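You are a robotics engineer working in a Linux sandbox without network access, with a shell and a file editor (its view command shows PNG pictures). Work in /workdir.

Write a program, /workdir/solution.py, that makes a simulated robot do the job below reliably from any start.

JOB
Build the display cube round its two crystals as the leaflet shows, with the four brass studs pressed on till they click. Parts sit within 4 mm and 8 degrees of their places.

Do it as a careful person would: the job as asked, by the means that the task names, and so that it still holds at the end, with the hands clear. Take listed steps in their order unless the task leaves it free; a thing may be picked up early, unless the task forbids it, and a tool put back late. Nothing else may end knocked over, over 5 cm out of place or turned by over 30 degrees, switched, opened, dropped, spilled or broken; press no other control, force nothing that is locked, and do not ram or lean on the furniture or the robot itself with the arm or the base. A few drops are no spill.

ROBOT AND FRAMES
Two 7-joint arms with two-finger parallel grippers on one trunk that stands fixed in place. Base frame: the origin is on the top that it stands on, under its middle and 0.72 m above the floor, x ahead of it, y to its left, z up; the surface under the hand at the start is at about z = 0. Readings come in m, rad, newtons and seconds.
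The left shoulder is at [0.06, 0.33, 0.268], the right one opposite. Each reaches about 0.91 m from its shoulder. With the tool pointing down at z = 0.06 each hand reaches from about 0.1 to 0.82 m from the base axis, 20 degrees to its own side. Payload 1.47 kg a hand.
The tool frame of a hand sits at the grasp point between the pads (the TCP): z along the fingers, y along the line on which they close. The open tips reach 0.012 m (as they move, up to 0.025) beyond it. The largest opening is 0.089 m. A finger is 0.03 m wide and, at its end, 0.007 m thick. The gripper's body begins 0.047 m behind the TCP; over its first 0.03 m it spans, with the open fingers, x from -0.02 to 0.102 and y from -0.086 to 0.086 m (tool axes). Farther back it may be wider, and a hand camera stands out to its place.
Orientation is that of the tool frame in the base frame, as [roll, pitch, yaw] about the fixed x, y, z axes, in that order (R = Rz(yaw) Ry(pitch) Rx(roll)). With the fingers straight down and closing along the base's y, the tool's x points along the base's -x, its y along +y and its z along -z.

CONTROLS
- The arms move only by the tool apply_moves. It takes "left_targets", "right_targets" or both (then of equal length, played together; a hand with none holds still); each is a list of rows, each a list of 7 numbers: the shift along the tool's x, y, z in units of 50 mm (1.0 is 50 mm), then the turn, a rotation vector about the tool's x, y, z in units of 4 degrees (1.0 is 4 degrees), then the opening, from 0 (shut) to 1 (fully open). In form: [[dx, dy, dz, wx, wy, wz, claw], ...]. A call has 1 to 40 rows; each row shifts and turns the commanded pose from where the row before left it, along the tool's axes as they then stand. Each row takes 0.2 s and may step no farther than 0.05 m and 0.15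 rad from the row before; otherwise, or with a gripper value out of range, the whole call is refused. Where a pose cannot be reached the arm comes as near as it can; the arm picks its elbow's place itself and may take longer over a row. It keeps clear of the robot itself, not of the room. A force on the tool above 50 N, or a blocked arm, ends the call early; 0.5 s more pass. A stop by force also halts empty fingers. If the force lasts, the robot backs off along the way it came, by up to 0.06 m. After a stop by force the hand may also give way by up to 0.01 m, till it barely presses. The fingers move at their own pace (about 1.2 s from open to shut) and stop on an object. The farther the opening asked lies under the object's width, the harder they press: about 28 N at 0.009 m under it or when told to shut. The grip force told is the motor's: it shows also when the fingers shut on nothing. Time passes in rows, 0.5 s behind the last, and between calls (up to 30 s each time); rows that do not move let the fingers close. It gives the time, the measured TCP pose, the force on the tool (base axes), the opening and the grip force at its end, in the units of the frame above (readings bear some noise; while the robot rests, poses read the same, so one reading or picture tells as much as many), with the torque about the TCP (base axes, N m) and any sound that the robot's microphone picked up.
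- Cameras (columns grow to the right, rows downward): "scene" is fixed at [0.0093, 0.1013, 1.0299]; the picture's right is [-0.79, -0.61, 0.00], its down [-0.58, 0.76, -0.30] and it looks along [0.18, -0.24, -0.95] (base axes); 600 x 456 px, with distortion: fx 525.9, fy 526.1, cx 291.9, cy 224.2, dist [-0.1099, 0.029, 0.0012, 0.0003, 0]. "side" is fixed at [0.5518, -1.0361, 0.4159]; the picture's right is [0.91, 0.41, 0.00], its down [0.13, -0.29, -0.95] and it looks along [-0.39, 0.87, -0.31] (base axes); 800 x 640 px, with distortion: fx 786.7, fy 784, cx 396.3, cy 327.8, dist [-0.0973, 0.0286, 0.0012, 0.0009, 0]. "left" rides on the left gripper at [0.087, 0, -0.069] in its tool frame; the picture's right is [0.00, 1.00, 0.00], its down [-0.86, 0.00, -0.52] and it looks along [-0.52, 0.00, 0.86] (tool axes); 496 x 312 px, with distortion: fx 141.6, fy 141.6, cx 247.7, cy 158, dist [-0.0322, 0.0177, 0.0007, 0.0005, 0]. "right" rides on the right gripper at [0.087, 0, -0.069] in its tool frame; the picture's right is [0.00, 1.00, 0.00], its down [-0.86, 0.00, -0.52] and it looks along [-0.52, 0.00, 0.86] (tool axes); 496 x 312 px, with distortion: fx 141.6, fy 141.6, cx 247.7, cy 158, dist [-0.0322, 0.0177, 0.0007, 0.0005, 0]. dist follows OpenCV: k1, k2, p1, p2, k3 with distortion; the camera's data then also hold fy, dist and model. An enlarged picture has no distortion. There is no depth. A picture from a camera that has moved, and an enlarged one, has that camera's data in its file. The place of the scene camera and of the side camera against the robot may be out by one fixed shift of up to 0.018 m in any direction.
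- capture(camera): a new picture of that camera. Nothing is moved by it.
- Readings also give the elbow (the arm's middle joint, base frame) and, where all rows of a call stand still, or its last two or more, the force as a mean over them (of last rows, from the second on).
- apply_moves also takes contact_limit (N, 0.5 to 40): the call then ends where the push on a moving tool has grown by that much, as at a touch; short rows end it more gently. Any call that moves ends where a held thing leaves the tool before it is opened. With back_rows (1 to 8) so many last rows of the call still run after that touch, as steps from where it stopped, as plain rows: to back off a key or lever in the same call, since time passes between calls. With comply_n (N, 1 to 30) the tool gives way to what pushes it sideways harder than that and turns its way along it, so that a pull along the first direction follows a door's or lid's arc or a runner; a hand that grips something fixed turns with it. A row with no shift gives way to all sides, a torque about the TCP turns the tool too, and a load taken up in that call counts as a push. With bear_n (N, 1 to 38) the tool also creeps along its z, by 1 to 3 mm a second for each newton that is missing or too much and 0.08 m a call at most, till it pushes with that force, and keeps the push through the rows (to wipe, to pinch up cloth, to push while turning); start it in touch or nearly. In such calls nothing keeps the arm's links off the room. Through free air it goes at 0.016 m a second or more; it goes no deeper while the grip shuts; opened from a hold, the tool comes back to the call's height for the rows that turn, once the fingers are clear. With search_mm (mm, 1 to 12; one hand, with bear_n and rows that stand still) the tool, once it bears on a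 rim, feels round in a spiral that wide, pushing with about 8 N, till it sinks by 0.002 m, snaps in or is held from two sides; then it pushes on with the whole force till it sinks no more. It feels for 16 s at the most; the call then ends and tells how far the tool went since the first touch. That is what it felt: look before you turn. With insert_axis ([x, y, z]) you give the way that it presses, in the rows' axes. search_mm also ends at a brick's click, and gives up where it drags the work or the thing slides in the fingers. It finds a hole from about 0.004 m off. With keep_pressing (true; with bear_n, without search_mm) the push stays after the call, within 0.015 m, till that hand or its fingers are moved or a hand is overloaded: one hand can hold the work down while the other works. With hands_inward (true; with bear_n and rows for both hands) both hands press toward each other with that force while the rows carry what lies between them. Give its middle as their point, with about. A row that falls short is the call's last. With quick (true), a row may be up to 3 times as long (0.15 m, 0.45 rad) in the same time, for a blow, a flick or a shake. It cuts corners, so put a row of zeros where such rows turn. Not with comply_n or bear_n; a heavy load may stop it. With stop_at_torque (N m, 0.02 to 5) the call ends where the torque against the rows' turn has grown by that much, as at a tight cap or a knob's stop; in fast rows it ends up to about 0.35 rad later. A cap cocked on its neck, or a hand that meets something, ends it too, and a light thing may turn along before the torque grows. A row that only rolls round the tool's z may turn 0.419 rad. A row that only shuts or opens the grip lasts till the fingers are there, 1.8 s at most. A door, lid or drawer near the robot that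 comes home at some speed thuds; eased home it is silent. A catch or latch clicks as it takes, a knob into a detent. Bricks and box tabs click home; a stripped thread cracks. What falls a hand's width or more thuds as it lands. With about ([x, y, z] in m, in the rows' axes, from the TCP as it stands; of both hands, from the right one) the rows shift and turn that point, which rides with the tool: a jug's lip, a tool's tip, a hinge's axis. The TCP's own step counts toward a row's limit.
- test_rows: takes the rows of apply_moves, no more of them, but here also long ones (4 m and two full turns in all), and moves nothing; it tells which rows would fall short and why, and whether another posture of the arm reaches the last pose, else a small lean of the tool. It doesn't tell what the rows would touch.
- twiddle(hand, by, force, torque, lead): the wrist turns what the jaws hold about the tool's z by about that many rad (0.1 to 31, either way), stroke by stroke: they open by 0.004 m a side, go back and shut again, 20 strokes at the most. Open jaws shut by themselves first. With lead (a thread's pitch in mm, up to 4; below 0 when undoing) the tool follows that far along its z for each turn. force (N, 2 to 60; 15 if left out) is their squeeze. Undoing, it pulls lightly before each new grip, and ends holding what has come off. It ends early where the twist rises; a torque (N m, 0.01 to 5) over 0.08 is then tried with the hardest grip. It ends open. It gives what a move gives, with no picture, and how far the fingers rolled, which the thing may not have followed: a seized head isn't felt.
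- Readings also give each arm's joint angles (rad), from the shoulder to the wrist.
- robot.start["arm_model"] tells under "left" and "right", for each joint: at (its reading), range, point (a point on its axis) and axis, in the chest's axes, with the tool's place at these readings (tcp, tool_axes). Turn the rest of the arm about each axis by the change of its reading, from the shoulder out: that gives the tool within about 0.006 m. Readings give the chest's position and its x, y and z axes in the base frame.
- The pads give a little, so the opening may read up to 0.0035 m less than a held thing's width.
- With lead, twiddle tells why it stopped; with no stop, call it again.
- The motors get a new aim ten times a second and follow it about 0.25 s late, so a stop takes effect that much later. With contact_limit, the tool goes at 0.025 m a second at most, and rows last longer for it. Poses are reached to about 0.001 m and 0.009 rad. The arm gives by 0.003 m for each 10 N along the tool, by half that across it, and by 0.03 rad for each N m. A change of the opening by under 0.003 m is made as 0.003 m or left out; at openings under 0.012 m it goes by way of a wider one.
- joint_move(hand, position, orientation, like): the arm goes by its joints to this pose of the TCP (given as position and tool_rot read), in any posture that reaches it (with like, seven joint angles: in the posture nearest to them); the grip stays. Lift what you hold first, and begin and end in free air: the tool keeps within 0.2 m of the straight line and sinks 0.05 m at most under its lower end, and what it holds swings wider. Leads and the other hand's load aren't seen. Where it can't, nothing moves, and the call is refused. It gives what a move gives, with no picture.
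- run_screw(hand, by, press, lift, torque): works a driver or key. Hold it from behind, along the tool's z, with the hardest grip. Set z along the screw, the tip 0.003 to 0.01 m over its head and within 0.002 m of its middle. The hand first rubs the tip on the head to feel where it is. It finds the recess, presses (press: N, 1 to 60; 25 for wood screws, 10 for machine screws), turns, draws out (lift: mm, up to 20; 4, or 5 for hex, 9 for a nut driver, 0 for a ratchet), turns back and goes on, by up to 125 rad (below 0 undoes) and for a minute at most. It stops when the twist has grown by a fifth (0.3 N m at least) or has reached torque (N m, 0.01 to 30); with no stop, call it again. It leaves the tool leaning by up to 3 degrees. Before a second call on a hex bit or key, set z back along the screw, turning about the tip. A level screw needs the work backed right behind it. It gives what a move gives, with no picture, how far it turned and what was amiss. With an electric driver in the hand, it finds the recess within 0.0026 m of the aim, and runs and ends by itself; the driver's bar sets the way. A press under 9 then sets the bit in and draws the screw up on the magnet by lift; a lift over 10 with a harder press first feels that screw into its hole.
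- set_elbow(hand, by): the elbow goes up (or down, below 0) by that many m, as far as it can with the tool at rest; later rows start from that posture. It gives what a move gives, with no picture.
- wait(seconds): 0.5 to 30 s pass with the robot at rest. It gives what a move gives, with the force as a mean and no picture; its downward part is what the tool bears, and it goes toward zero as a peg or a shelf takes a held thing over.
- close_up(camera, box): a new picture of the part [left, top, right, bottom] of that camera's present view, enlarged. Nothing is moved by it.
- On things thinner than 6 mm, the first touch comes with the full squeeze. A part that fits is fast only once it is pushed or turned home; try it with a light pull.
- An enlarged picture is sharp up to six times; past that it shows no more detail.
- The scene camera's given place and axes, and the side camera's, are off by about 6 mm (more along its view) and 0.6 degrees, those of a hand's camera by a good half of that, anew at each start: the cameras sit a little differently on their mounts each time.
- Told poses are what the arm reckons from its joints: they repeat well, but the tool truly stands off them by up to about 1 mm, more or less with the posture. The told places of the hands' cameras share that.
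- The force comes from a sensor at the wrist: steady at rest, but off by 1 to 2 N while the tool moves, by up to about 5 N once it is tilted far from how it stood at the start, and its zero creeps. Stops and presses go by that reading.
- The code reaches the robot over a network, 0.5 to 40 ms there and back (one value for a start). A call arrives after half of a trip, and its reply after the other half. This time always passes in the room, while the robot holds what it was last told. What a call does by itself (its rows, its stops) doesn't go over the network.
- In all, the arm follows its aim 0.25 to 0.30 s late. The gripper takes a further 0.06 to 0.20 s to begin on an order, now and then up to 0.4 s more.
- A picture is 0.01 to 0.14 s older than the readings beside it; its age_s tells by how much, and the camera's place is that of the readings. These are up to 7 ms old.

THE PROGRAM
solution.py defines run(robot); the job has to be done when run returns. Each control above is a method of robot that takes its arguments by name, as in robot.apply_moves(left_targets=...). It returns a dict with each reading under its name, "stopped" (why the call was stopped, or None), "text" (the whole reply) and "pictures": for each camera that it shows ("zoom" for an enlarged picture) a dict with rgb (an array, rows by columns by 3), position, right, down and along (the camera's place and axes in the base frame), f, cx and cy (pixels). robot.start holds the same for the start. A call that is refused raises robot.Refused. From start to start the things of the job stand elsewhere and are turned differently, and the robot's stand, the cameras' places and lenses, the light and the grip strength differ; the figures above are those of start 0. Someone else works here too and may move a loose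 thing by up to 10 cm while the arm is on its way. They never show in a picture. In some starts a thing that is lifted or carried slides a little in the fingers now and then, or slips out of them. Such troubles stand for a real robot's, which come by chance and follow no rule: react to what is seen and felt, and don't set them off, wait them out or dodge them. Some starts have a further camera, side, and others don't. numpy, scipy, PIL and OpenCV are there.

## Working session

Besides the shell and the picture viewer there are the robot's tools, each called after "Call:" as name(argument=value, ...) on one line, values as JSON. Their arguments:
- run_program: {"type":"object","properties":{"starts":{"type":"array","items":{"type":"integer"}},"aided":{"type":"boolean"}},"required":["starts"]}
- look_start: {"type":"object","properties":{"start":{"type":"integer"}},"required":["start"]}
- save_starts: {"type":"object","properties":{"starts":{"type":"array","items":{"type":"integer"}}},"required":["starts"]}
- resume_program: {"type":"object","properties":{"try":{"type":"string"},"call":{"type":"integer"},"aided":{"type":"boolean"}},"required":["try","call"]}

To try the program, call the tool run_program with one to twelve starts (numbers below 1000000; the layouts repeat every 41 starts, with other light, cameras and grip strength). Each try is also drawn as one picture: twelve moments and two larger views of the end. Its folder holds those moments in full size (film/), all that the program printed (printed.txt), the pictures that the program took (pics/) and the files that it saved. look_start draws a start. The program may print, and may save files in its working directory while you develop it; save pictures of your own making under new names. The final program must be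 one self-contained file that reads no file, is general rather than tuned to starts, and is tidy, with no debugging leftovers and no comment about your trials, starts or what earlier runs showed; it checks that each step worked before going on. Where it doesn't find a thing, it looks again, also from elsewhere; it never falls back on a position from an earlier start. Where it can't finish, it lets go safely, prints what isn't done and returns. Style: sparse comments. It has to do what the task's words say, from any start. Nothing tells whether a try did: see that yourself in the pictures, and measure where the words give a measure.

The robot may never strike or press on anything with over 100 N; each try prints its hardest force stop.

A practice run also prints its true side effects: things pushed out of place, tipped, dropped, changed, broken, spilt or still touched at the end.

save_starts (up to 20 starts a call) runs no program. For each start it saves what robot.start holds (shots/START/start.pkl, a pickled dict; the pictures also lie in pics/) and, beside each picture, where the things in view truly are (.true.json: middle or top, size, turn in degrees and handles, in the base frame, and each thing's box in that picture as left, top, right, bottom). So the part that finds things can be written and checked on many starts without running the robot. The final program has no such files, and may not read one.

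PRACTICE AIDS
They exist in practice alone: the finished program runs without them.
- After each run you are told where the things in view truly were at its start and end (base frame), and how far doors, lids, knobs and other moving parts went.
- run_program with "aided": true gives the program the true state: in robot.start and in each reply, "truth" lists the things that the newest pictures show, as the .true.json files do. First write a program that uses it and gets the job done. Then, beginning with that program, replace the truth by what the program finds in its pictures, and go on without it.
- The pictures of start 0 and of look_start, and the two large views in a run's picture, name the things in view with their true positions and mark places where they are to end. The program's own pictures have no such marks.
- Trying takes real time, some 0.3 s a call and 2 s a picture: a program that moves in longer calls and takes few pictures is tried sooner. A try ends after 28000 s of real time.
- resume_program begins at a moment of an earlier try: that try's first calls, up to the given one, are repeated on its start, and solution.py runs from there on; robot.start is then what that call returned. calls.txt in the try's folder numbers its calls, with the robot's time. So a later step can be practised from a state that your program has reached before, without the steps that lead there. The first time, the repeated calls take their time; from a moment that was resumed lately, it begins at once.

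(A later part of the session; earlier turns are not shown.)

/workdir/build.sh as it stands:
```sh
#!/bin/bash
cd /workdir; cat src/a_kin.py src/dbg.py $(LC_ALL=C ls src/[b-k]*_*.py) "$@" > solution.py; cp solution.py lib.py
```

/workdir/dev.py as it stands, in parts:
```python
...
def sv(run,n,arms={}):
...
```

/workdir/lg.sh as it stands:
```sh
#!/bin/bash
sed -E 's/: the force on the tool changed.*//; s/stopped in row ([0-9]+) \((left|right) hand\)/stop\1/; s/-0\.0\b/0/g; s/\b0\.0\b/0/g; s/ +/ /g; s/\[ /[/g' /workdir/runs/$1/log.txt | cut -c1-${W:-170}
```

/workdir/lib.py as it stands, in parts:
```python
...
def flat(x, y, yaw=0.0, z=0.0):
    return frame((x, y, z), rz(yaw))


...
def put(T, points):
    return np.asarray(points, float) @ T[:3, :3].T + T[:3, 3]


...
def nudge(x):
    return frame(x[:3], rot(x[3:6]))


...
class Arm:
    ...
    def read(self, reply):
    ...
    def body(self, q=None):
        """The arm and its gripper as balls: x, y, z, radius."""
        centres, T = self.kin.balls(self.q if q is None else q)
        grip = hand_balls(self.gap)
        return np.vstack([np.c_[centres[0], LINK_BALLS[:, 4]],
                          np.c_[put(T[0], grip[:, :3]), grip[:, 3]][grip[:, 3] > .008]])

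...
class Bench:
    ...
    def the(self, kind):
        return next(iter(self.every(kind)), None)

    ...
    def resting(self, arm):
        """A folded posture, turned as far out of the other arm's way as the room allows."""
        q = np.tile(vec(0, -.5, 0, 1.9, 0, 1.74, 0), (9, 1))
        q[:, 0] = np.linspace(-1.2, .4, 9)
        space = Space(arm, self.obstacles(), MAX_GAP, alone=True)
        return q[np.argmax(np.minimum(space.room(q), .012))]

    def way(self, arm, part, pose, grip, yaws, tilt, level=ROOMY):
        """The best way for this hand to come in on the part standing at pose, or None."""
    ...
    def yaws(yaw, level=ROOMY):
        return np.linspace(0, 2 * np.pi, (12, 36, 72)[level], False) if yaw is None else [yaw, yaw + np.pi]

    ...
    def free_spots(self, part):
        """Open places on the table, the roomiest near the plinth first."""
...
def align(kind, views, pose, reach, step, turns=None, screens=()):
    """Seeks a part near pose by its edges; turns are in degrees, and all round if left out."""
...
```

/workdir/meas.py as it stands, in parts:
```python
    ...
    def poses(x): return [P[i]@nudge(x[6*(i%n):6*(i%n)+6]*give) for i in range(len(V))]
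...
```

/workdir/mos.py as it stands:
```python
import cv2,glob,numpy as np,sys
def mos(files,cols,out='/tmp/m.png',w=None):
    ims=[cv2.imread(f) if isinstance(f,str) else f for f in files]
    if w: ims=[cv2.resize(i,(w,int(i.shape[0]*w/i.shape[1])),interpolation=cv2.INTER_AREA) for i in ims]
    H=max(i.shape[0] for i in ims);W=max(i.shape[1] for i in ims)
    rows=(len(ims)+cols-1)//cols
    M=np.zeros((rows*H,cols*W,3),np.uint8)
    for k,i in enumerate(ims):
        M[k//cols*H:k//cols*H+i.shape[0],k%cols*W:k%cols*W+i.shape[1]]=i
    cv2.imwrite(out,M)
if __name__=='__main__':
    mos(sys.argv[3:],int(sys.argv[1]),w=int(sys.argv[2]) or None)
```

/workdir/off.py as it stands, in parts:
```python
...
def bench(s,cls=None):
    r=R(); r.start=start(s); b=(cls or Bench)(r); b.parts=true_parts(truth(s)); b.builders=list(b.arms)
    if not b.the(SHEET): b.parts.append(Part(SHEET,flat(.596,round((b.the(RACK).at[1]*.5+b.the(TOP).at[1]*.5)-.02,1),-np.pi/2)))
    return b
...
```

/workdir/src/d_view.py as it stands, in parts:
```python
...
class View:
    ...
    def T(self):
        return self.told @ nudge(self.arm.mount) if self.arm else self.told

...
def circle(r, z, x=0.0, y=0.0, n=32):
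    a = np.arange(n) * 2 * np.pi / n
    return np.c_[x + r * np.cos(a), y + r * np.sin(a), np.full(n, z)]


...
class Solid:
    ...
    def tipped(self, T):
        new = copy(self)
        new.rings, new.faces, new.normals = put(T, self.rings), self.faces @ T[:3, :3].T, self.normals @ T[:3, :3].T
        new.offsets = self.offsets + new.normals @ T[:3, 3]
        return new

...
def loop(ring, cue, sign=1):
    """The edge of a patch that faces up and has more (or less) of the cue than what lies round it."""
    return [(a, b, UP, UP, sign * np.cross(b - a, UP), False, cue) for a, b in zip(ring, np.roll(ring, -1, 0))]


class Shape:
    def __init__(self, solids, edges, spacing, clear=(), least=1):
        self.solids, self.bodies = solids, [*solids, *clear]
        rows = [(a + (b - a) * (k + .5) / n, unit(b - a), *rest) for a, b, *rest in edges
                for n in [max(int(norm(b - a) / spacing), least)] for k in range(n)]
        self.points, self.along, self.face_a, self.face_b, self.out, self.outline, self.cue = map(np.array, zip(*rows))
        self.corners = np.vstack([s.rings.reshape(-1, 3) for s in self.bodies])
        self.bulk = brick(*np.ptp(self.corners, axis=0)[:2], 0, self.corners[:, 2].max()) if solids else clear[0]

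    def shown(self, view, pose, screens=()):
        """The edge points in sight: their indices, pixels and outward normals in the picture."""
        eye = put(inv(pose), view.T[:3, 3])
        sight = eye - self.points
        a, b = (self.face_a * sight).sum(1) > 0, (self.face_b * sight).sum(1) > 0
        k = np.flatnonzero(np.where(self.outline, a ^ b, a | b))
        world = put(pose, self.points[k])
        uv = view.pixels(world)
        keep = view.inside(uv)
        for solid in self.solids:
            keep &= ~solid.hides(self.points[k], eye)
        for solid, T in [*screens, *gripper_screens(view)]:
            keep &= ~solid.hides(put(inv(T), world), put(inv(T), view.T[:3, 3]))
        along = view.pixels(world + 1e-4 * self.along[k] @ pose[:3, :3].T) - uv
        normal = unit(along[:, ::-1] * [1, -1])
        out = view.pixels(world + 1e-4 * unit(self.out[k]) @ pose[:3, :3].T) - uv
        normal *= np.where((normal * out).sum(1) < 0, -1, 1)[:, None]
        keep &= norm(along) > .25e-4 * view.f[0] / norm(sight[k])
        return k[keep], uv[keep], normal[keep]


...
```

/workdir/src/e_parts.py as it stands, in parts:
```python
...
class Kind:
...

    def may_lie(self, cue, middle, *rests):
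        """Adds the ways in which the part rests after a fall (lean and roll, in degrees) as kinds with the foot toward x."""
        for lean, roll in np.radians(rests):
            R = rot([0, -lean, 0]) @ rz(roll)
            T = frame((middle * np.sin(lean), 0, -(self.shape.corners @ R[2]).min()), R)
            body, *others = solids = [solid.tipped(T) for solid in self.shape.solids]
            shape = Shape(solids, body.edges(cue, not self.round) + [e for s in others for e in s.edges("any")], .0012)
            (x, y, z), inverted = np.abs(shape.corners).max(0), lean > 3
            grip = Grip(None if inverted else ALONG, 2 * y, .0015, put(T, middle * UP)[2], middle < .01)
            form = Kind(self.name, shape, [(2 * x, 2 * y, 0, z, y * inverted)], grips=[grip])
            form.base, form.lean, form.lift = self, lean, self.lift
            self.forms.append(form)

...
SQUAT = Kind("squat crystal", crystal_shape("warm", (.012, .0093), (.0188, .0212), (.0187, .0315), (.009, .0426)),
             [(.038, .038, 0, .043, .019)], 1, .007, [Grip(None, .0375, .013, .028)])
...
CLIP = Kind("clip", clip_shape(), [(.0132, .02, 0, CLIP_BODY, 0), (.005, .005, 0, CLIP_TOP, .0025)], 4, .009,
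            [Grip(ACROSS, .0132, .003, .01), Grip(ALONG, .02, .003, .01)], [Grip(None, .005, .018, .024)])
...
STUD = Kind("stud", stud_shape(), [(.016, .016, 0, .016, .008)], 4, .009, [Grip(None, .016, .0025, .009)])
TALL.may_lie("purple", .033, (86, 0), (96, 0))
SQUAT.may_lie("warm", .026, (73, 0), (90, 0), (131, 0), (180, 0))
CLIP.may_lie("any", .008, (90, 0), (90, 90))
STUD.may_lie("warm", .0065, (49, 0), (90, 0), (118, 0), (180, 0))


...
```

```bash
cd /workdir; W=210 ./lg.sh 024_start9 | grep -v -E "^cal|^outlook"
```

```text
surveyed ('le', '') ('to', 'TRUE[-5.4 -1.1 0.5] t0') ('pl', 'TRUE[-0.6 1.5 0. ] t0') ('ra', '') ('mi', 'TRUE[2. 12.9 0. ] t0') ('si', 'TRUE[-12.8 2. 0.5] t0') ('si', 'TRUE[-13.2 1.9 0.5] t0') ('st', 'TRUE[4. 2.
mount [0.4644 2.1157 -9.1494 0.5586 3.9328 4.8295 -0.4941 2.3593 -0.8529 -0.5306 -1.7689 -3.7333] 0.24063831055823437 0.6864317364620416
bias [0. 0. -0.8529] [238.0 16.4 0 | 0 0 -95.4]
mount [2.101 0.0289 0.2815 4.4205 7.038 2.2909 3.8054 -3.7532 0.1987 -0.1356 -2.1821 0.2662] 0.3366171352622867 0.9148077236759266
bias [-0.579 -0.0593 0.1987] [238.0 16.4 0 | 0 0 -95.5]
leaflet [600.6 -13.4 0 | 0 0 -89.0] [594.4 -16.9 0 | 0 0 -88.2] 0.696
reviewed ('le', '') ('pl', 'TRUE[-0.6 -0.1 0. ] t0') ('to', 'TRUE[0.4 -2.4 0.5] t0') ('ra', 'TRUE[-1.2 -1.7 0. ] t0') ('mi', 'TRUE[-1.6 2.3 0. ] t0') ('si', 'TRUE[-0.5 -2.1 0.5] t0') ('si', 'TRUE[-0.9 -1.3 0.5]
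=== drop stud
pick stud 0 right 0 0.016 0.016 relay [] 77.9
 sight stud [352.7 25.2 0 | 0 0 0] off [-0.1 1.4 0 | 0 0 0] 0.72 0.86 TRUE[0.3 -0.2 0. ] t0
 gap 0.0156 [0.2 -0.4 -0.5] [0.2 -0.5 -0.2 | -0.2 0.1 0.2] None
 grip [-0.4 0.2 0 | 0 0 0] 0.76 TRUE[0.7 -0.4 0. ] t0
 lifted 0.0156 [0.3 -0.1 -0.8] None
 TRUTH stud [((0.199, -0.376, 0.008), 0), ((0.35, 0.123, 0.008), 90), ((0.428, -0.113, 0.008), 0), ((0.452, 0.014, 0.008), 0)]
 examine stud [(0, np.float64(0)), (49, np.float64(0)), (90, np.float64(0)), (118, np.float64(0)), (180, np.float64(0))] [373.3 29.5 0 | 0 0 0] OLD[-20.3 -3.5 0. ] t0
 guess 0.48 49 [350.0 121.3 0 | 0 0 145.0] TRUE[1. -1.4 -1.6] t90
 examine stud [(0, np.float64(0.21)), (49, np.float64(0.45)), (90, np.float64(0.53)), (118, np.float64(0.54)), (180, np.float64(0.35))] [348.4 122.4 0 | 0 0 154.6] TRUE[-1.2 -1.2 -1.2] t90
pick stud 118 left 0 0.016 0.016 relay [0.9999999999999999] 134.4
 sight stud [348.7 122.6 0 | 0 0 157.9] off [-0.2 -0.3 0 | 0 0 3.3] 0.52 0.42 TRUE[-1. -0.9 -1.2] t90
 TRUTH stud [((0.199, -0.376, 0.008), 0), ((0.35, 0.123, 0.008), 90), ((0.428, -0.113, 0.008), 0), ((0.452, 0.014, 0.008), 0)]
 examine stud [(0, np.float64(0.21)), (49, np.float64(0.39)), (90, np.float64(0.71)), (118, np.float64(0.48)), (180, np.float64(0.39))] [348.4 122.4 0 | 0 0 158.8] TRUE[-1.3 -1.2 -0. ] t90
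pick stud 90 left 0 0.016 0.016 relay [0.9999999999999999] 163.8
 sight stud [347.5 122.5 0 | 0 0 160.4] off [0.9 0.2 0 | 0 0 1.5] 0.77 0.88 TRUE[-2.2 -1.3 -0. ] t90
 gap 0.0156 [0.1 0.1 -0.1] [-0.2 -0.6 -0.4 | -0.1 -0.1 -0.2] None
 grip [0 -0.2 0 | 0 0 0] 0.62 TRUE[-1.2 -0.3 -0. ] t89
 lifted 0.0156 [0. -0.1 -0.5] None
 stood [0.5 -0.1 -0.8 | 0.1 -0.2 -0.3] [0.5 0.1 0. ] stop14
 TRUTH stud [((0.199, -0.376, 0.008), 0), ((0.396, 0.084, 0.008), 0), ((0.428, -0.113, 0.008), 0), ((0.452, 0.014, 0.008), 0)]
 examine stud [(0, np.float64(0.67)), (49, np.float64(0.36)), (90, np.float64(0.29)), (118, np.float64(0.26)), (180, np.float64(0.68))] [396.0 82.9 0 | 0 0 0] TRUE[0. 1.1 0.2] t0
pick stud 180 left 0.9999999999999999 0.016 0.016 relay [0] 203.8
 sight stud [396.7 83.9 0 | 0 0 0] off [0.7 0.9 0 | 0 0 0] 0.61 0.62 TRUE[-0.7 0.1 0.2] t0
 gap 0.0156 [0.5 0.3 -0.1] [0.4 -0.2 0.3 | 0.1 0.2 -0.1] None
 grip [0.4 0.5 0 | 0 0 0] 0.66 TRUE[-0.4 -0.2 0.2] t0
 lifted 0.0156 [0.6 0.5 -0.6] None
 stood [0 -0.3 -1.5 | 0 0 -0.3] [-0.1 0. 0.1] stop14
 TRUTH stud [((0.199, -0.376, 0.008), 0), ((0.37, 0.017, 0.008), 90), ((0.428, -0.113, 0.008), 0), ((0.452, 0.014, 0.008), 0)]
 examine stud [(0, np.float64(0.34)), (49, np.float64(0.42)), (90, np.float64(0.69)), (118, np.float64(0.51)), (180, np.float64(0.62))] [371.8 16.3 0 | 0 0 2.6] TRUE[-1.7 0.7 -0. ] t90
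pick stud 90 left 0 0.016 0.016 relay [0.9999999999999999] 243.3
 sight stud [372.3 16.2 0 | 0 0 4.7] off [0.5 -0.2 0 | 0 0 2.1] 0.76 0.74 TRUE[-2.3 1. -0. ] t90
 gap 0.0152 [0. 0. -0.1] [-0.1 0.4 0.4 | 0.2 0 0.1] None
 grip [0.1 -0.8 0 | 0 0 0] 0.62 TRUE[-2.4 1.4 0. ] t90
 lifted 0.0152 [-0.1 0. -0.4] None
 stood [0.5 -0.2 -0.9 | -0.1 0 -0.2] [0.5 0.2 0.1] stop14
 TRUTH stud [((0.199, -0.376, 0.008), 0), ((0.396, 0.085, 0.008), 0), ((0.428, -0.113, 0.008), 0), ((0.452, 0.014, 0.008), 0)]
 examine stud [(0, np.float64(0.72)), (49, np.float64(0.37)), (90, np.float64(0.26)), (118, np.float64(0.3)), (180, np.float64(0.51))] [396.2 83.8 0 | 0 0 0] TRUE[-0.2 1.2 0. ] t0
=== drop clip
pick clip 0 left 0 0.0132 0.016 relay [] 281.2
 sight clip [345.7 -106.9 0 | 0 0 134.6] off [-0.2 0.3 0 | 0 0 2.2] 0.71 0.75 TRUE[1.2 -0.1 0. ] t0
 gap 0.0128 [0.1 0. -0.2] [0.2 0.7 0.7 | 0 0 0.1] None
 grip [-0.5 -0.2 0 | 0 0 0] 0.6 TRUE[1. 0. 0.] t0
 lifted 0.0128 [0. -0.2 -0.5] None
 heard: thud
 TRUTH clip [((0.189, -0.116, 0.015), 0), ((0.355, -0.063, 0.015), 0), ((0.393, 0.025, 0.007), 90), ((0.432, -0.218, 0.015), 0)]
 examine clip [(0, np.float64(0.22)), (90, np.float64(0.46)), (90, np.float64(0.22))] [388.3 19.2 0 | 0 0 -138.3] TRUE[-7.4 -1.2 0.4] t90
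pick clip 90 left 0 0.02 0.016 relay [0.9999999999999999] 311.8
 sight clip [388.2 19.0 0 | 0 0 -137.9] off [0.2 0.1 0 | 0 0 0.5] 0.65 0.63 TRUE[-7.6 -1.2 0.4] t90
 gap 0.0204 [0.2 -0.2 0.2] [0.2 -0.3 0.1 | 0.2 -0.2 0] None
 grip [0.2 0.4 0 | 0 0 0] 0.86 TRUE[-8.5 -0.6 0.4] t90
 lifted 0.0204 [0.1 -0.1 -0.7] None
 stood [-0.1 0.2 0.4 | 0 0 0] [0.6 0.5 0.2] stop15
 TRUTH clip [((0.109, -0.158, 0.015), 0), ((0.189, -0.116, 0.015), 0), ((0.355, -0.063, 0.015), 0), ((0.432, -0.218, 0.015), 0)]
 examine clip [(0, np.float64(0.64)), (90, np.float64(0.18)), (90, np.float64(0.24))] [108.7 -159.0 0 | 0 0 -30.1] TRUE[-0.3 1. -0. ] t0
=== drop squat crystal
pick squat crystal 0 right 0 0.0375 0.016 relay [] 357.5
 sight squat crystal [439.8 -47.0 0 | 0 0 0] off [-0.3 0.5 0 | 0 0 0] 0.69 0.83 TRUE[0.2 2. 0.5] t0
 gap 0.0376 [0.1 -0.5 -0.1] [-0.3 0.7 -0.6 | -0.1 0 0] None
 grip [0.3 0.4 0 | 0 0 0] 0.56 TRUE[-0.1 -1.8 0.5] t0
 lifted 0.0376 [0.2 -0.7 -1.7] None
 TRUTH squat crystal [((0.413, -0.293, 0.021), 132)]
 examine squat crystal [(0, np.float64(0.01)), (73, np.float64(0.02)), (90, np.float64(0.03)), (131, np.float64(0.06)), (180, np.float64(0))] [428.5 -315.6 0 | 0 0 102.1] TRUE[25.3 10.4 -1.1] t132
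 guess 0.43 131 [409.9 -293.3 0 | 0 0 -21.3] TRUE[2.8 1.5 -1.1] t132
 examine squat crystal [(0, np.float64(0.14)), (73, np.float64(0.17)), (90, np.float64(0.15)), (131, np.float64(0.57)), (180, np.float64(0.08))] [409.7 -292.3 0 | 0 0 -25.5] TRUE[3.3 0.8 -1.1] t132
pick squat crystal 131 left -0.42 0.0376 0.016 relay [1.0] 419.8
 sight squat crystal [410.5 -293.0 0 | 0 0 -23.1] off [1.1 -0.3 0 | 0 0 2.4] 0.68 0.88 TRUE[2.3 1. -1.1] t132
 gap 0.0372 [-0.2 0.1 0.6] [-0.7 0.2 -0.8 | -0.1 0.1 0] None
 grip [0.3 -0.7 0 | 0 0 0] 0.53 TRUE[2.4 0.6 -1.1] t132
 lifted 0.0372 [0.1 -0.3 -0.7] None
 stood [-1.2 -0.1 0.2 | 0.1 0 -0.1] [0.8 -0.4 0.7] stop17
 TRUTH squat crystal [((0.21, -0.481, 0.018), 74)]
 examine squat crystal [(0, np.float64(0.27)), (73, np.float64(0.36)), (90, np.float64(0.22)), (131, np.float64(0.15)), (180, np.float64(0.05))] [207.7 -484.1 0 | 0 0 53.9] TRUE[3.9 -0.1 -1.5] t74
TROUBLE no hand can take the fallen squat crystal
=== drop tall crystal
pick tall crystal 0 left 0 0.0285 0.016 relay [] 476.6
 sight tall crystal [307.2 -180.5 0 | 0 0 0] off [-0.1 0.6 0 | 0 0 0] 0.58 0.66 TRUE[0.8 0.5 0. ] t0
 gap 0.028 [0.2 0. 0.4] [0.1 0.4 0 | 0.1 0 -0.2] None
 grip [0.4 0.5 0 | 0 0 0] 0.56 TRUE[0.1 -0. -0. ] t0
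 lifted 0.028 [0.3 -0.1 -0.8] None
 TRUTH tall crystal [((0.314, -0.202, 0.015), 87)]
 examine tall crystal [(0, np.float64(0)), (86, np.float64(0.02)), (96, np.float64(0.01))] [269.0 -164.2 0 | 0 0 -42.4] OLD[38.7 14. 20.5] t0
 guess 0.57 86 [312.7 -202.5 0 | 0 0 132.2] TRUE[-0.5 -1.3 0.5] t87
 examine tall crystal [(0, np.float64(0.05)), (86, np.float64(0.47)), (96, np.float64(0.37))] [313.3 -201.8 0 | 0 0 133.6] TRUE[-0.6 -0.4 0.5] t87
pick tall crystal 86 left -0.42 0.028799999999999996 0.016 relay [np.float64(1.0809831567151236)] 531.9
 sight tall crystal [312.6 -201.3 0 | 0 0 132.9] off [0.9 0.1 0 | 0 0 -0.8] 0.59 0.67 TRUE[-1.5 -0.6 0.5] t87
 gap 0.028 [0.5 -0.2 0.2] [-0.6 0.3 -0.3 | 0 0.1 -0.1] None
 grip [-0.1 -0.1 0 | 0 0 0] 0.41 TRUE[-1.4 -0.8 0.5] t87
 lifted 0.028 [0.5 0. -0.8] None
 stood [1.1 0.5 -0.5 | -0.1 0.1 0.1] [-0.1 -0.6 0.7] stop16
 TRUTH tall crystal [((0.292, -0.167, 0.035), 0)]
 examine tall crystal [(0, np.float64(0.38)), (86, np.float64(0.03)), (96, np.float64(0.03))] [291.6 -167.5 0 | 0 0 0] TRUE[0.4 0.5 0. ] t0
=== drop stud
pick stud 0 left 0 0.016 0.016 relay [] 581.2
 sight stud [395.8 83.7 0 | 0 0 0] off [-0.3 0 0 | 0 0 0] 0.73 0.87 TRUE[0.2 1.3 0. ] t0
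 gap 0.0156 [0.3 -0.3 0.3] [-0.3 0 0 | -0.3 0.1 0.2] None
 grip [0.6 -0.1 0 | 0 0 0] 0.78 TRUE[-0.6 0.4 -0. ] t0
 lifted 0.0156 [0.5 -0.3 -0.2] None
 heard: thud
 TRUTH stud [((0.199, -0.376, 0.008), 0), ((0.345, 0.065, 0.008), 90), ((0.428, -0.113, 0.008), 0), ((0.452, 0.014, 0.008), 0)]
 examine stud [(0, np.float64(0)), (49, np.float64(0)), (90, np.float64(0)), (118, np.float64(0)), (180, np.float64(0))] [373.7 28.2 0 | 0 0 0] OLD[-3.7 -11.2 0. ] t90
 guess 0.47 49 [345.4 64.2 0 | 0 0 -33.5] TRUE[-0.8 0.4 -1.6] t90
 examine stud [(0, np.float64(0.3)), (49, np.float64(0.58)), (90, np.float64(0.72)), (118, np.float64(0.6)), (180, np.float64(0.53))] [343.9 64.3 0 | 0 0 171.6] TRUE[-1. -0.8 -0. ] t90
pick stud 90 left 0 0.016 0.016 relay [0.9999999999999999] 627.2
 sight stud [342.7 64.5 0 | 0 0 173.6] off [1.2 0 0 | 0 0 2.0] 0.77 0.79 TRUE[-2.2 -0.8 -0. ] t90
 gap 0.0156 [0.1 -0.3 0.3] [-0.5 -0.5 0 | 0 -0.1 0] None
 grip [-0.5 -0.2 0 | 0 0 0] 0.61 TRUE[-1.8 -0.1 0. ] t90
 lifted 0.0156 [0. -0.4 0. ] None
 stood [1.3 -0.4 -0.8 | 0 -0.1 0.1] [0.2 -0.1 0.6] stop13
 TRUTH stud [((0.199, -0.376, 0.008), 0), ((0.391, 0.07, 0.008), 0), ((0.428, -0.113, 0.008), 0), ((0.452, 0.014, 0.008), 0)]
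 examine stud [(0, np.float64(0.69)), (49, np.float64(0.38)), (90, np.float64(0.26)), (118, np.float64(0.29)), (180, np.float64(0.65))] [391.1 68.8 0 | 0 0 0] TRUE[-0.1 1.2 -0. ] t0
=== drop clip
pick clip 0 left 0 0.0132 0.016 relay [] 671.0
 sight clip [354.9 -63.9 0 | 0 0 42.8] off [0.8 0.1 0 | 0 0 1.0] 0.65 0.85 TRUE[0.7 0.6 0. ] t0
 gap 0.0132 [0.1 -0.2 0.3] [0.2 0.4 0.5 | -0.1 -0.3 0.2] None
 grip [0.1 0.3 0 | 0 0 0] 0.47 TRUE[1. 0.3 0. ] t0
 lifted 0.0132 [0.2 -0.3 0. ] None
 TRUTH clip [((0.109, -0.158, 0.015), 0), ((0.189, -0.116, 0.015), 0), ((0.354, 0.002, 0.007), 90), ((0.432, -0.218, 0.015), 0)]
 examine clip [(0, np.float64(0.06)), (90, np.float64(0.08)), (90, np.float64(0.08))] [357.5 -6.7 0 | 0 0 -70.5] TRUE[-9.4 -0.4 0.4] t90
 guess 0.4 90 [357.0 -3.9 0 | 0 0 -81.3] TRUE[-6.2 -2. 0.4] t90
 examine clip [(0, np.float64(0.24)), (90, np.float64(0.47)), (90, np.float64(0.24))] [355.8 -5.8 0 | 0 0 -79.6] TRUE[-8. -0.3 0.4] t90
pick clip 90 left 0 0.02 0.016 relay [0.9999999999999999] 728.2
 sight clip [355.7 -5.6 0 | 0 0 -78.9] off [-0.1 0 0 | 0 0 0.6] 0.7 0.7 TRUE[-7.8 -0.2 0.4] t90
 gap 0.02 [0.3 -0.6 1.5] [-0.5 0.3 0.2 | -0.1 -0.1 0.2] None
 grip [0.5 0 0 | 0 0 0] 0.88 TRUE[-8.1 0.4 0.4] t90
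 lifted 0.02 [0.3 -0.2 -0.1] None
 stood [-0.7 0.6 -0.2 | 0 0.1 0.1] [0.4 0.1 1. ] stop17
 TRUTH clip [((0.109, -0.158, 0.015), 0), ((0.189, -0.116, 0.015), 0), ((0.376, -0.055, 0.015), 0), ((0.432, -0.218, 0.015), 0)]
 examine clip [(0, np.float64(0.59)), (90, np.float64(0.14)), (90, np.float64(0.1))] [375.6 -56.5 0 | 0 0 89.6] TRUE[1.5 -0.4 -0. ] t0
```

```bash
cd /workdir && python mos.py 4 372 $(ls runs/024_start9/s*examine_stud.jpg | sed -n '3,12p') $(ls runs/024_start9/s*examine_clip.jpg | head -2) $(ls runs/024_start9/s*examine_squat*.jpg | tail -2) $(ls runs/024_start9/s*stood*.jpg | head -2)
```

```text
(no output)
```

View /tmp/m.png

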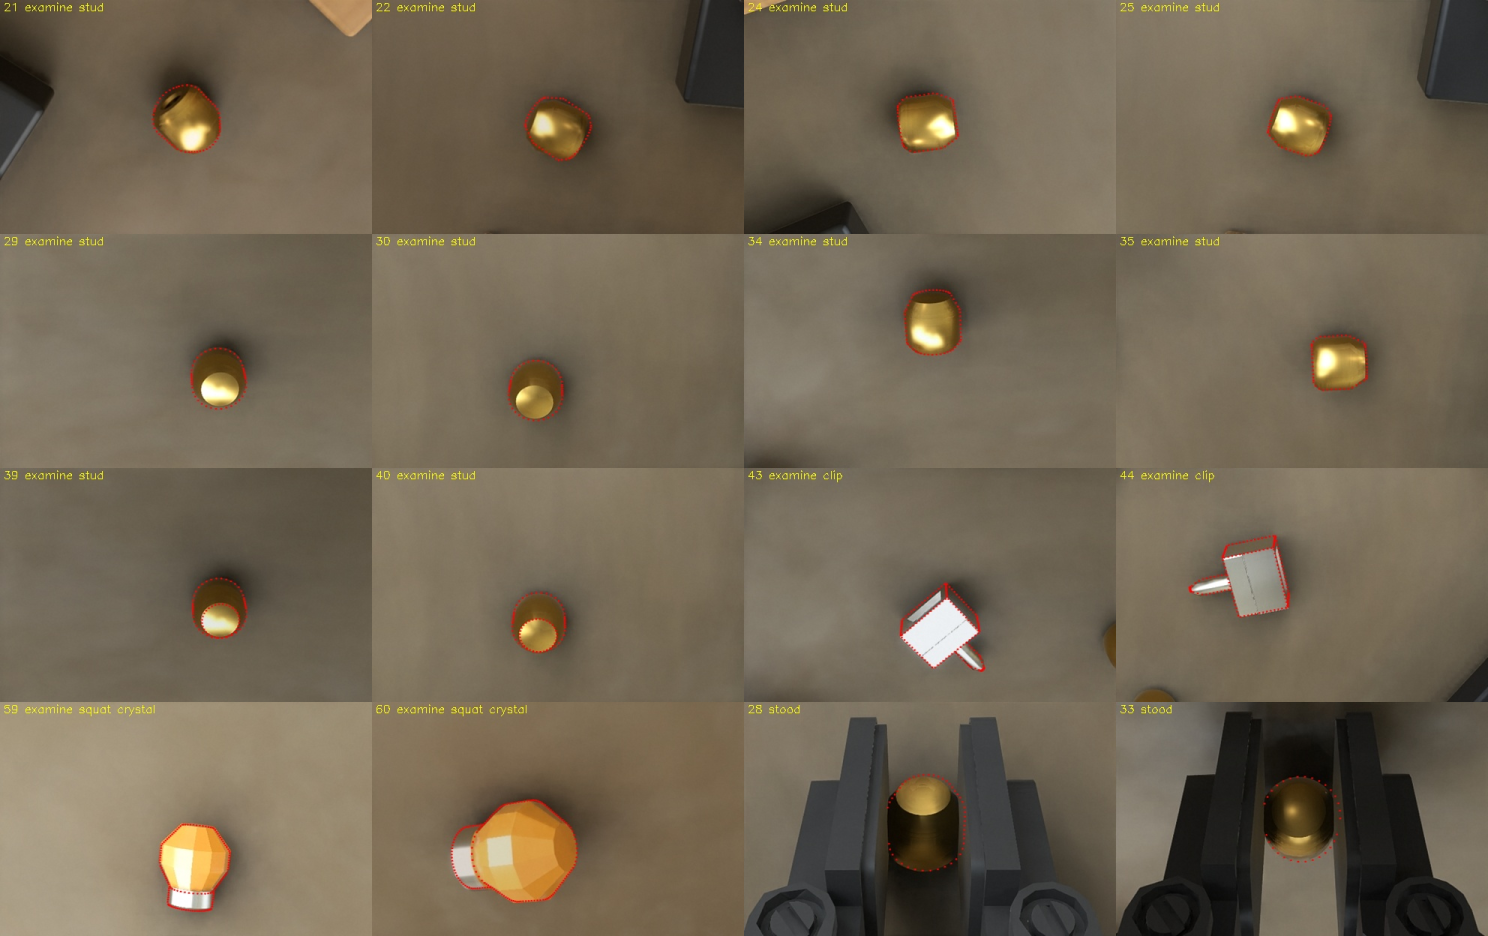

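```bash
cd /workdir && python - <<'E'
def sub(f,a,b):
    s=open(f).read(); assert s.count(a)==1,(f,a,s.count(a)); open(f,'w').write(s.replace(a,b))
sub('src/d_view.py','''        new.rings, new.faces, new.normals = put(T, self.rings), self.faces @ T[:3, :3].T, self.normals @ T[:3, :3].T
''','''        new.rings, new.normals = put(T, self.rings), self.normals @ T[:3, :3].T
''')
sub('src/d_view.py','''class Shape:''','''def tipped(T, edges):
    return [(put(T, a), put(T, b), *(T[:3, :3] @ v for v in ways), outline, cue) for a, b, *ways, outline, cue in edges]


class Shape:''')
sub('src/e_parts.py','''    def may_lie(self, cue, middle, *rests):
        """Adds the ways in which the part rests after a fall (lean and roll, in degrees) as kinds with the foot toward x."""
''','''    def may_lie(self, cue, middle, rests, marks=()):
        """Adds the ways in which it rests after a fall (lean and roll, in degrees), as kinds with the foot toward x."""
        body, *others = self.shape.solids
        edges = [*body.edges(cue, not self.round), *(e for solid in others for e in solid.edges("any")), *marks]
''')
sub('src/e_parts.py','''            body, *others = solids = [solid.tipped(T) for solid in self.shape.solids]
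            shape = Shape(solids, body.edges(cue, not self.round) + [e for s in others for e in s.edges("any")], .0012)
''','''            shape = Shape([solid.tipped(T) for solid in self.shape.solids], tipped(T, edges), .0012)
''')
sub('src/e_parts.py','''TALL.may_lie("purple", .033, (86, 0), (96, 0))
SQUAT.may_lie("warm", .026, (73, 0), (90, 0), (131, 0), (180, 0))
CLIP.may_lie("any", .008, (90, 0), (90, 90))
STUD.may_lie("warm", .0065, (49, 0), (90, 0), (118, 0), (180, 0))
''','''TALL.may_lie("purple", .033, [(86, 0), (96, 0)])
SQUAT.may_lie("warm", .026, [(73, 0), (90, 0), (131, 0), (180, 0)])
CLIP.may_lie("any", .008, [(90, 0), (90, 90)])
STUD.may_lie("warm", .0065, [(49, 0), (90, 0), (118, 0), (180, 0)],
             loop(circle(.0055, .0157), "any") + tipped(nudge(np.pi * np.eye(6)[3]), loop(circle(.0033, 0), "bright", -1)))
''')
E
./build.sh src/t9.py; cat > /tmp/t.py <<'E'
import sys,time; sys.path.insert(0,'/workdir')
from off import *
import glob
ns=[int(f.split('/')[-1][1:4]) for f in sorted(glob.glob('/workdir/runs/024_start9/s*examine_stud.jpg'))]
for a,c in zip(ns[::2],ns[1::2]):
    V=[sv('024_start9',a),sv('024_start9',c)]; p=V[0].poses[0]; p=flat(*p[:2,3])
    print(a,[(round(np.degrees(f.lean)),float(round(align(f,V,p,.008,.0013).merit,2))) for f in STUD.forms])
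b=bench(9,Job)
for a in b.arms: a.q=b.resting(a)
p=b.the(SQUAT); p.kind=SQUAT.forms[1]; p.pose=flat(.2077,-.4841,np.radians(53.9))
g=p.kind.grips[0]; sp=b.free_spots(p); print([s[:2,3] for s in sp])
for arm in b.arms:
  for yaw in (0,np.pi):
    print(arm.name,yaw,[(t,[int(b.way(arm,p,p.pose,g,[yaw],t,l) is not None) for l in range(3)]) for t in(-.42,-.2,0,.3,.6,.9,1.15)])
  print([(t,[int(b.way(arm,p,s,g,b.yaws(None),t) is not None) for s in sp]) for t in (-.42,0,.85,1,1.08,1.15)])
E
python /tmp/t.py
```

```text
19 [(0, 0.0), (49, 0.0), (90, 0.0), (118, 0.0), (180, 0.0)]
21 [(0, 0.2), (49, 0.32), (90, 0.38), (118, 0.26), (180, 0.14)]
24 [(0, 0.22), (49, 0.26), (90, 0.62), (118, 0.28), (180, 0.15)]
29 [(0, 0.66), (49, 0.21), (90, 0.25), (118, 0.2), (180, 0.27)]
34 [(0, 0.34), (49, 0.29), (90, 0.62), (118, 0.33), (180, 0.25)]
39 [(0, 0.76), (49, 0.2), (90, 0.26), (118, 0.17), (180, 0.2)]
74 [(0, 0.0), (49, 0.0), (90, 0.0), (118, 0.0), (180, 0.0)]
76 [(0, 0.3), (49, 0.45), (90, 0.56), (118, 0.32), (180, 0.21)]
81 [(0, 0.75), (49, 0.21), (90, 0.24), (118, 0.26), (180, 0.24)]
[array([ 0.0895, -0.1617]), array([ 0.2151, -0.4796]), array([0.0846, 0.1183]), array([0.4053, 0.0838]), array([ 0.1551, -0.4806]), array([ 0.2102, -0.1996])]
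left 0 [(-0.42, [0, 0, 0]), (-0.2, [0, 0, 0]), (0, [0, 0, 0]), (0.3, [0, 0, 0]), (0.6, [0, 0, 0]), (0.9, [1, 1, 1]), (1.15, [0, 0, 0])]
left 3.141592653589793 [(-0.42, [0, 0, 0]), (-0.2, [0, 0, 0]), (0, [0, 0, 0]), (0.3, [0, 0, 0]), (0.6, [0, 0, 0]), (0.9, [0, 0, 0]), (1.15, [0, 0, 0])]
[(-0.42, [1, 0, 0, 1, 0, 1]), (0, [0, 0, 0, 1, 0, 0]), (0.85, [1, 1, 1, 1, 0, 1]), (1, [1, 1, 0, 1, 0, 1]), (1.08, [1, 1, 0, 1, 0, 0]), (1.15, [0, 0, 0, 0, 0, 0])]
right 0 [(-0.42, [0, 0, 0]), (-0.2, [0, 0, 0]), (0, [0, 0, 0]), (0.3, [0, 0, 0]), (0.6, [0, 0, 0]), (0.9, [0, 0, 0]), (1.15, [0, 0, 0])]
right 3.141592653589793 [(-0.42, [0, 0, 0]), (-0.2, [0, 0, 0]), (0, [0, 0, 0]), (0.3, [0, 0, 0]), (0.6, [0, 0, 0]), (0.9, [0, 0, 0]), (1.15, [0, 0, 0])]
[(-0.42, [0, 1, 1, 1, 1, 1]), (0, [0, 0, 0, 1, 0, 0]), (0.85, [1, 1, 1, 1, 1, 1]), (1, [1, 1, 1, 1, 1, 1]), (1.08, [0, 1, 1, 1, 1, 1]), (1.15, [0, 0, 0, 0, 0, 0])]
```

```bash
cd /workdir && ls && wc -l src/*.py && cat build.sh
```

```text
big.py
big2.py
build.sh
carve.pkl
dev.py
fb.py
fr.py
ld.py
ld2.py
lg.sh
lib.py
meas.py
mos.py
off.py
pics
pr.py
pr2.py
pr3.py
pr4.py
pr5.py
rf.py
runs
shots
slides.py
sm.py
sm2.py
solution.py
src
start0
v1.py
why.py
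   192 src/a_kin.py
   231 src/b_plan.py
   143 src/c_arm.py
   276 src/d_view.py
    34 src/dbg.py
   166 src/e_parts.py
   182 src/f_world.py
   169 src/g_see.py
   101 src/h_move.py
   284 src/hh_find.py
   418 src/i_job.py
    33 src/old_stub.py
    49 src/t1.py
    18 src/t2.py
    44 src/t3.py
    21 src/t4.py
     7 src/t5.py
    16 src/t6.py
    29 src/t7.py
    29 src/t8.py
    34 src/t9.py
    25 src/thead.py
  2501 total
#!/bin/bash
cd /workdir; cat src/a_kin.py src/dbg.py $(LC_ALL=C ls src/[b-k]*_*.py) "$@" > solution.py; cp solution.py lib.py
```

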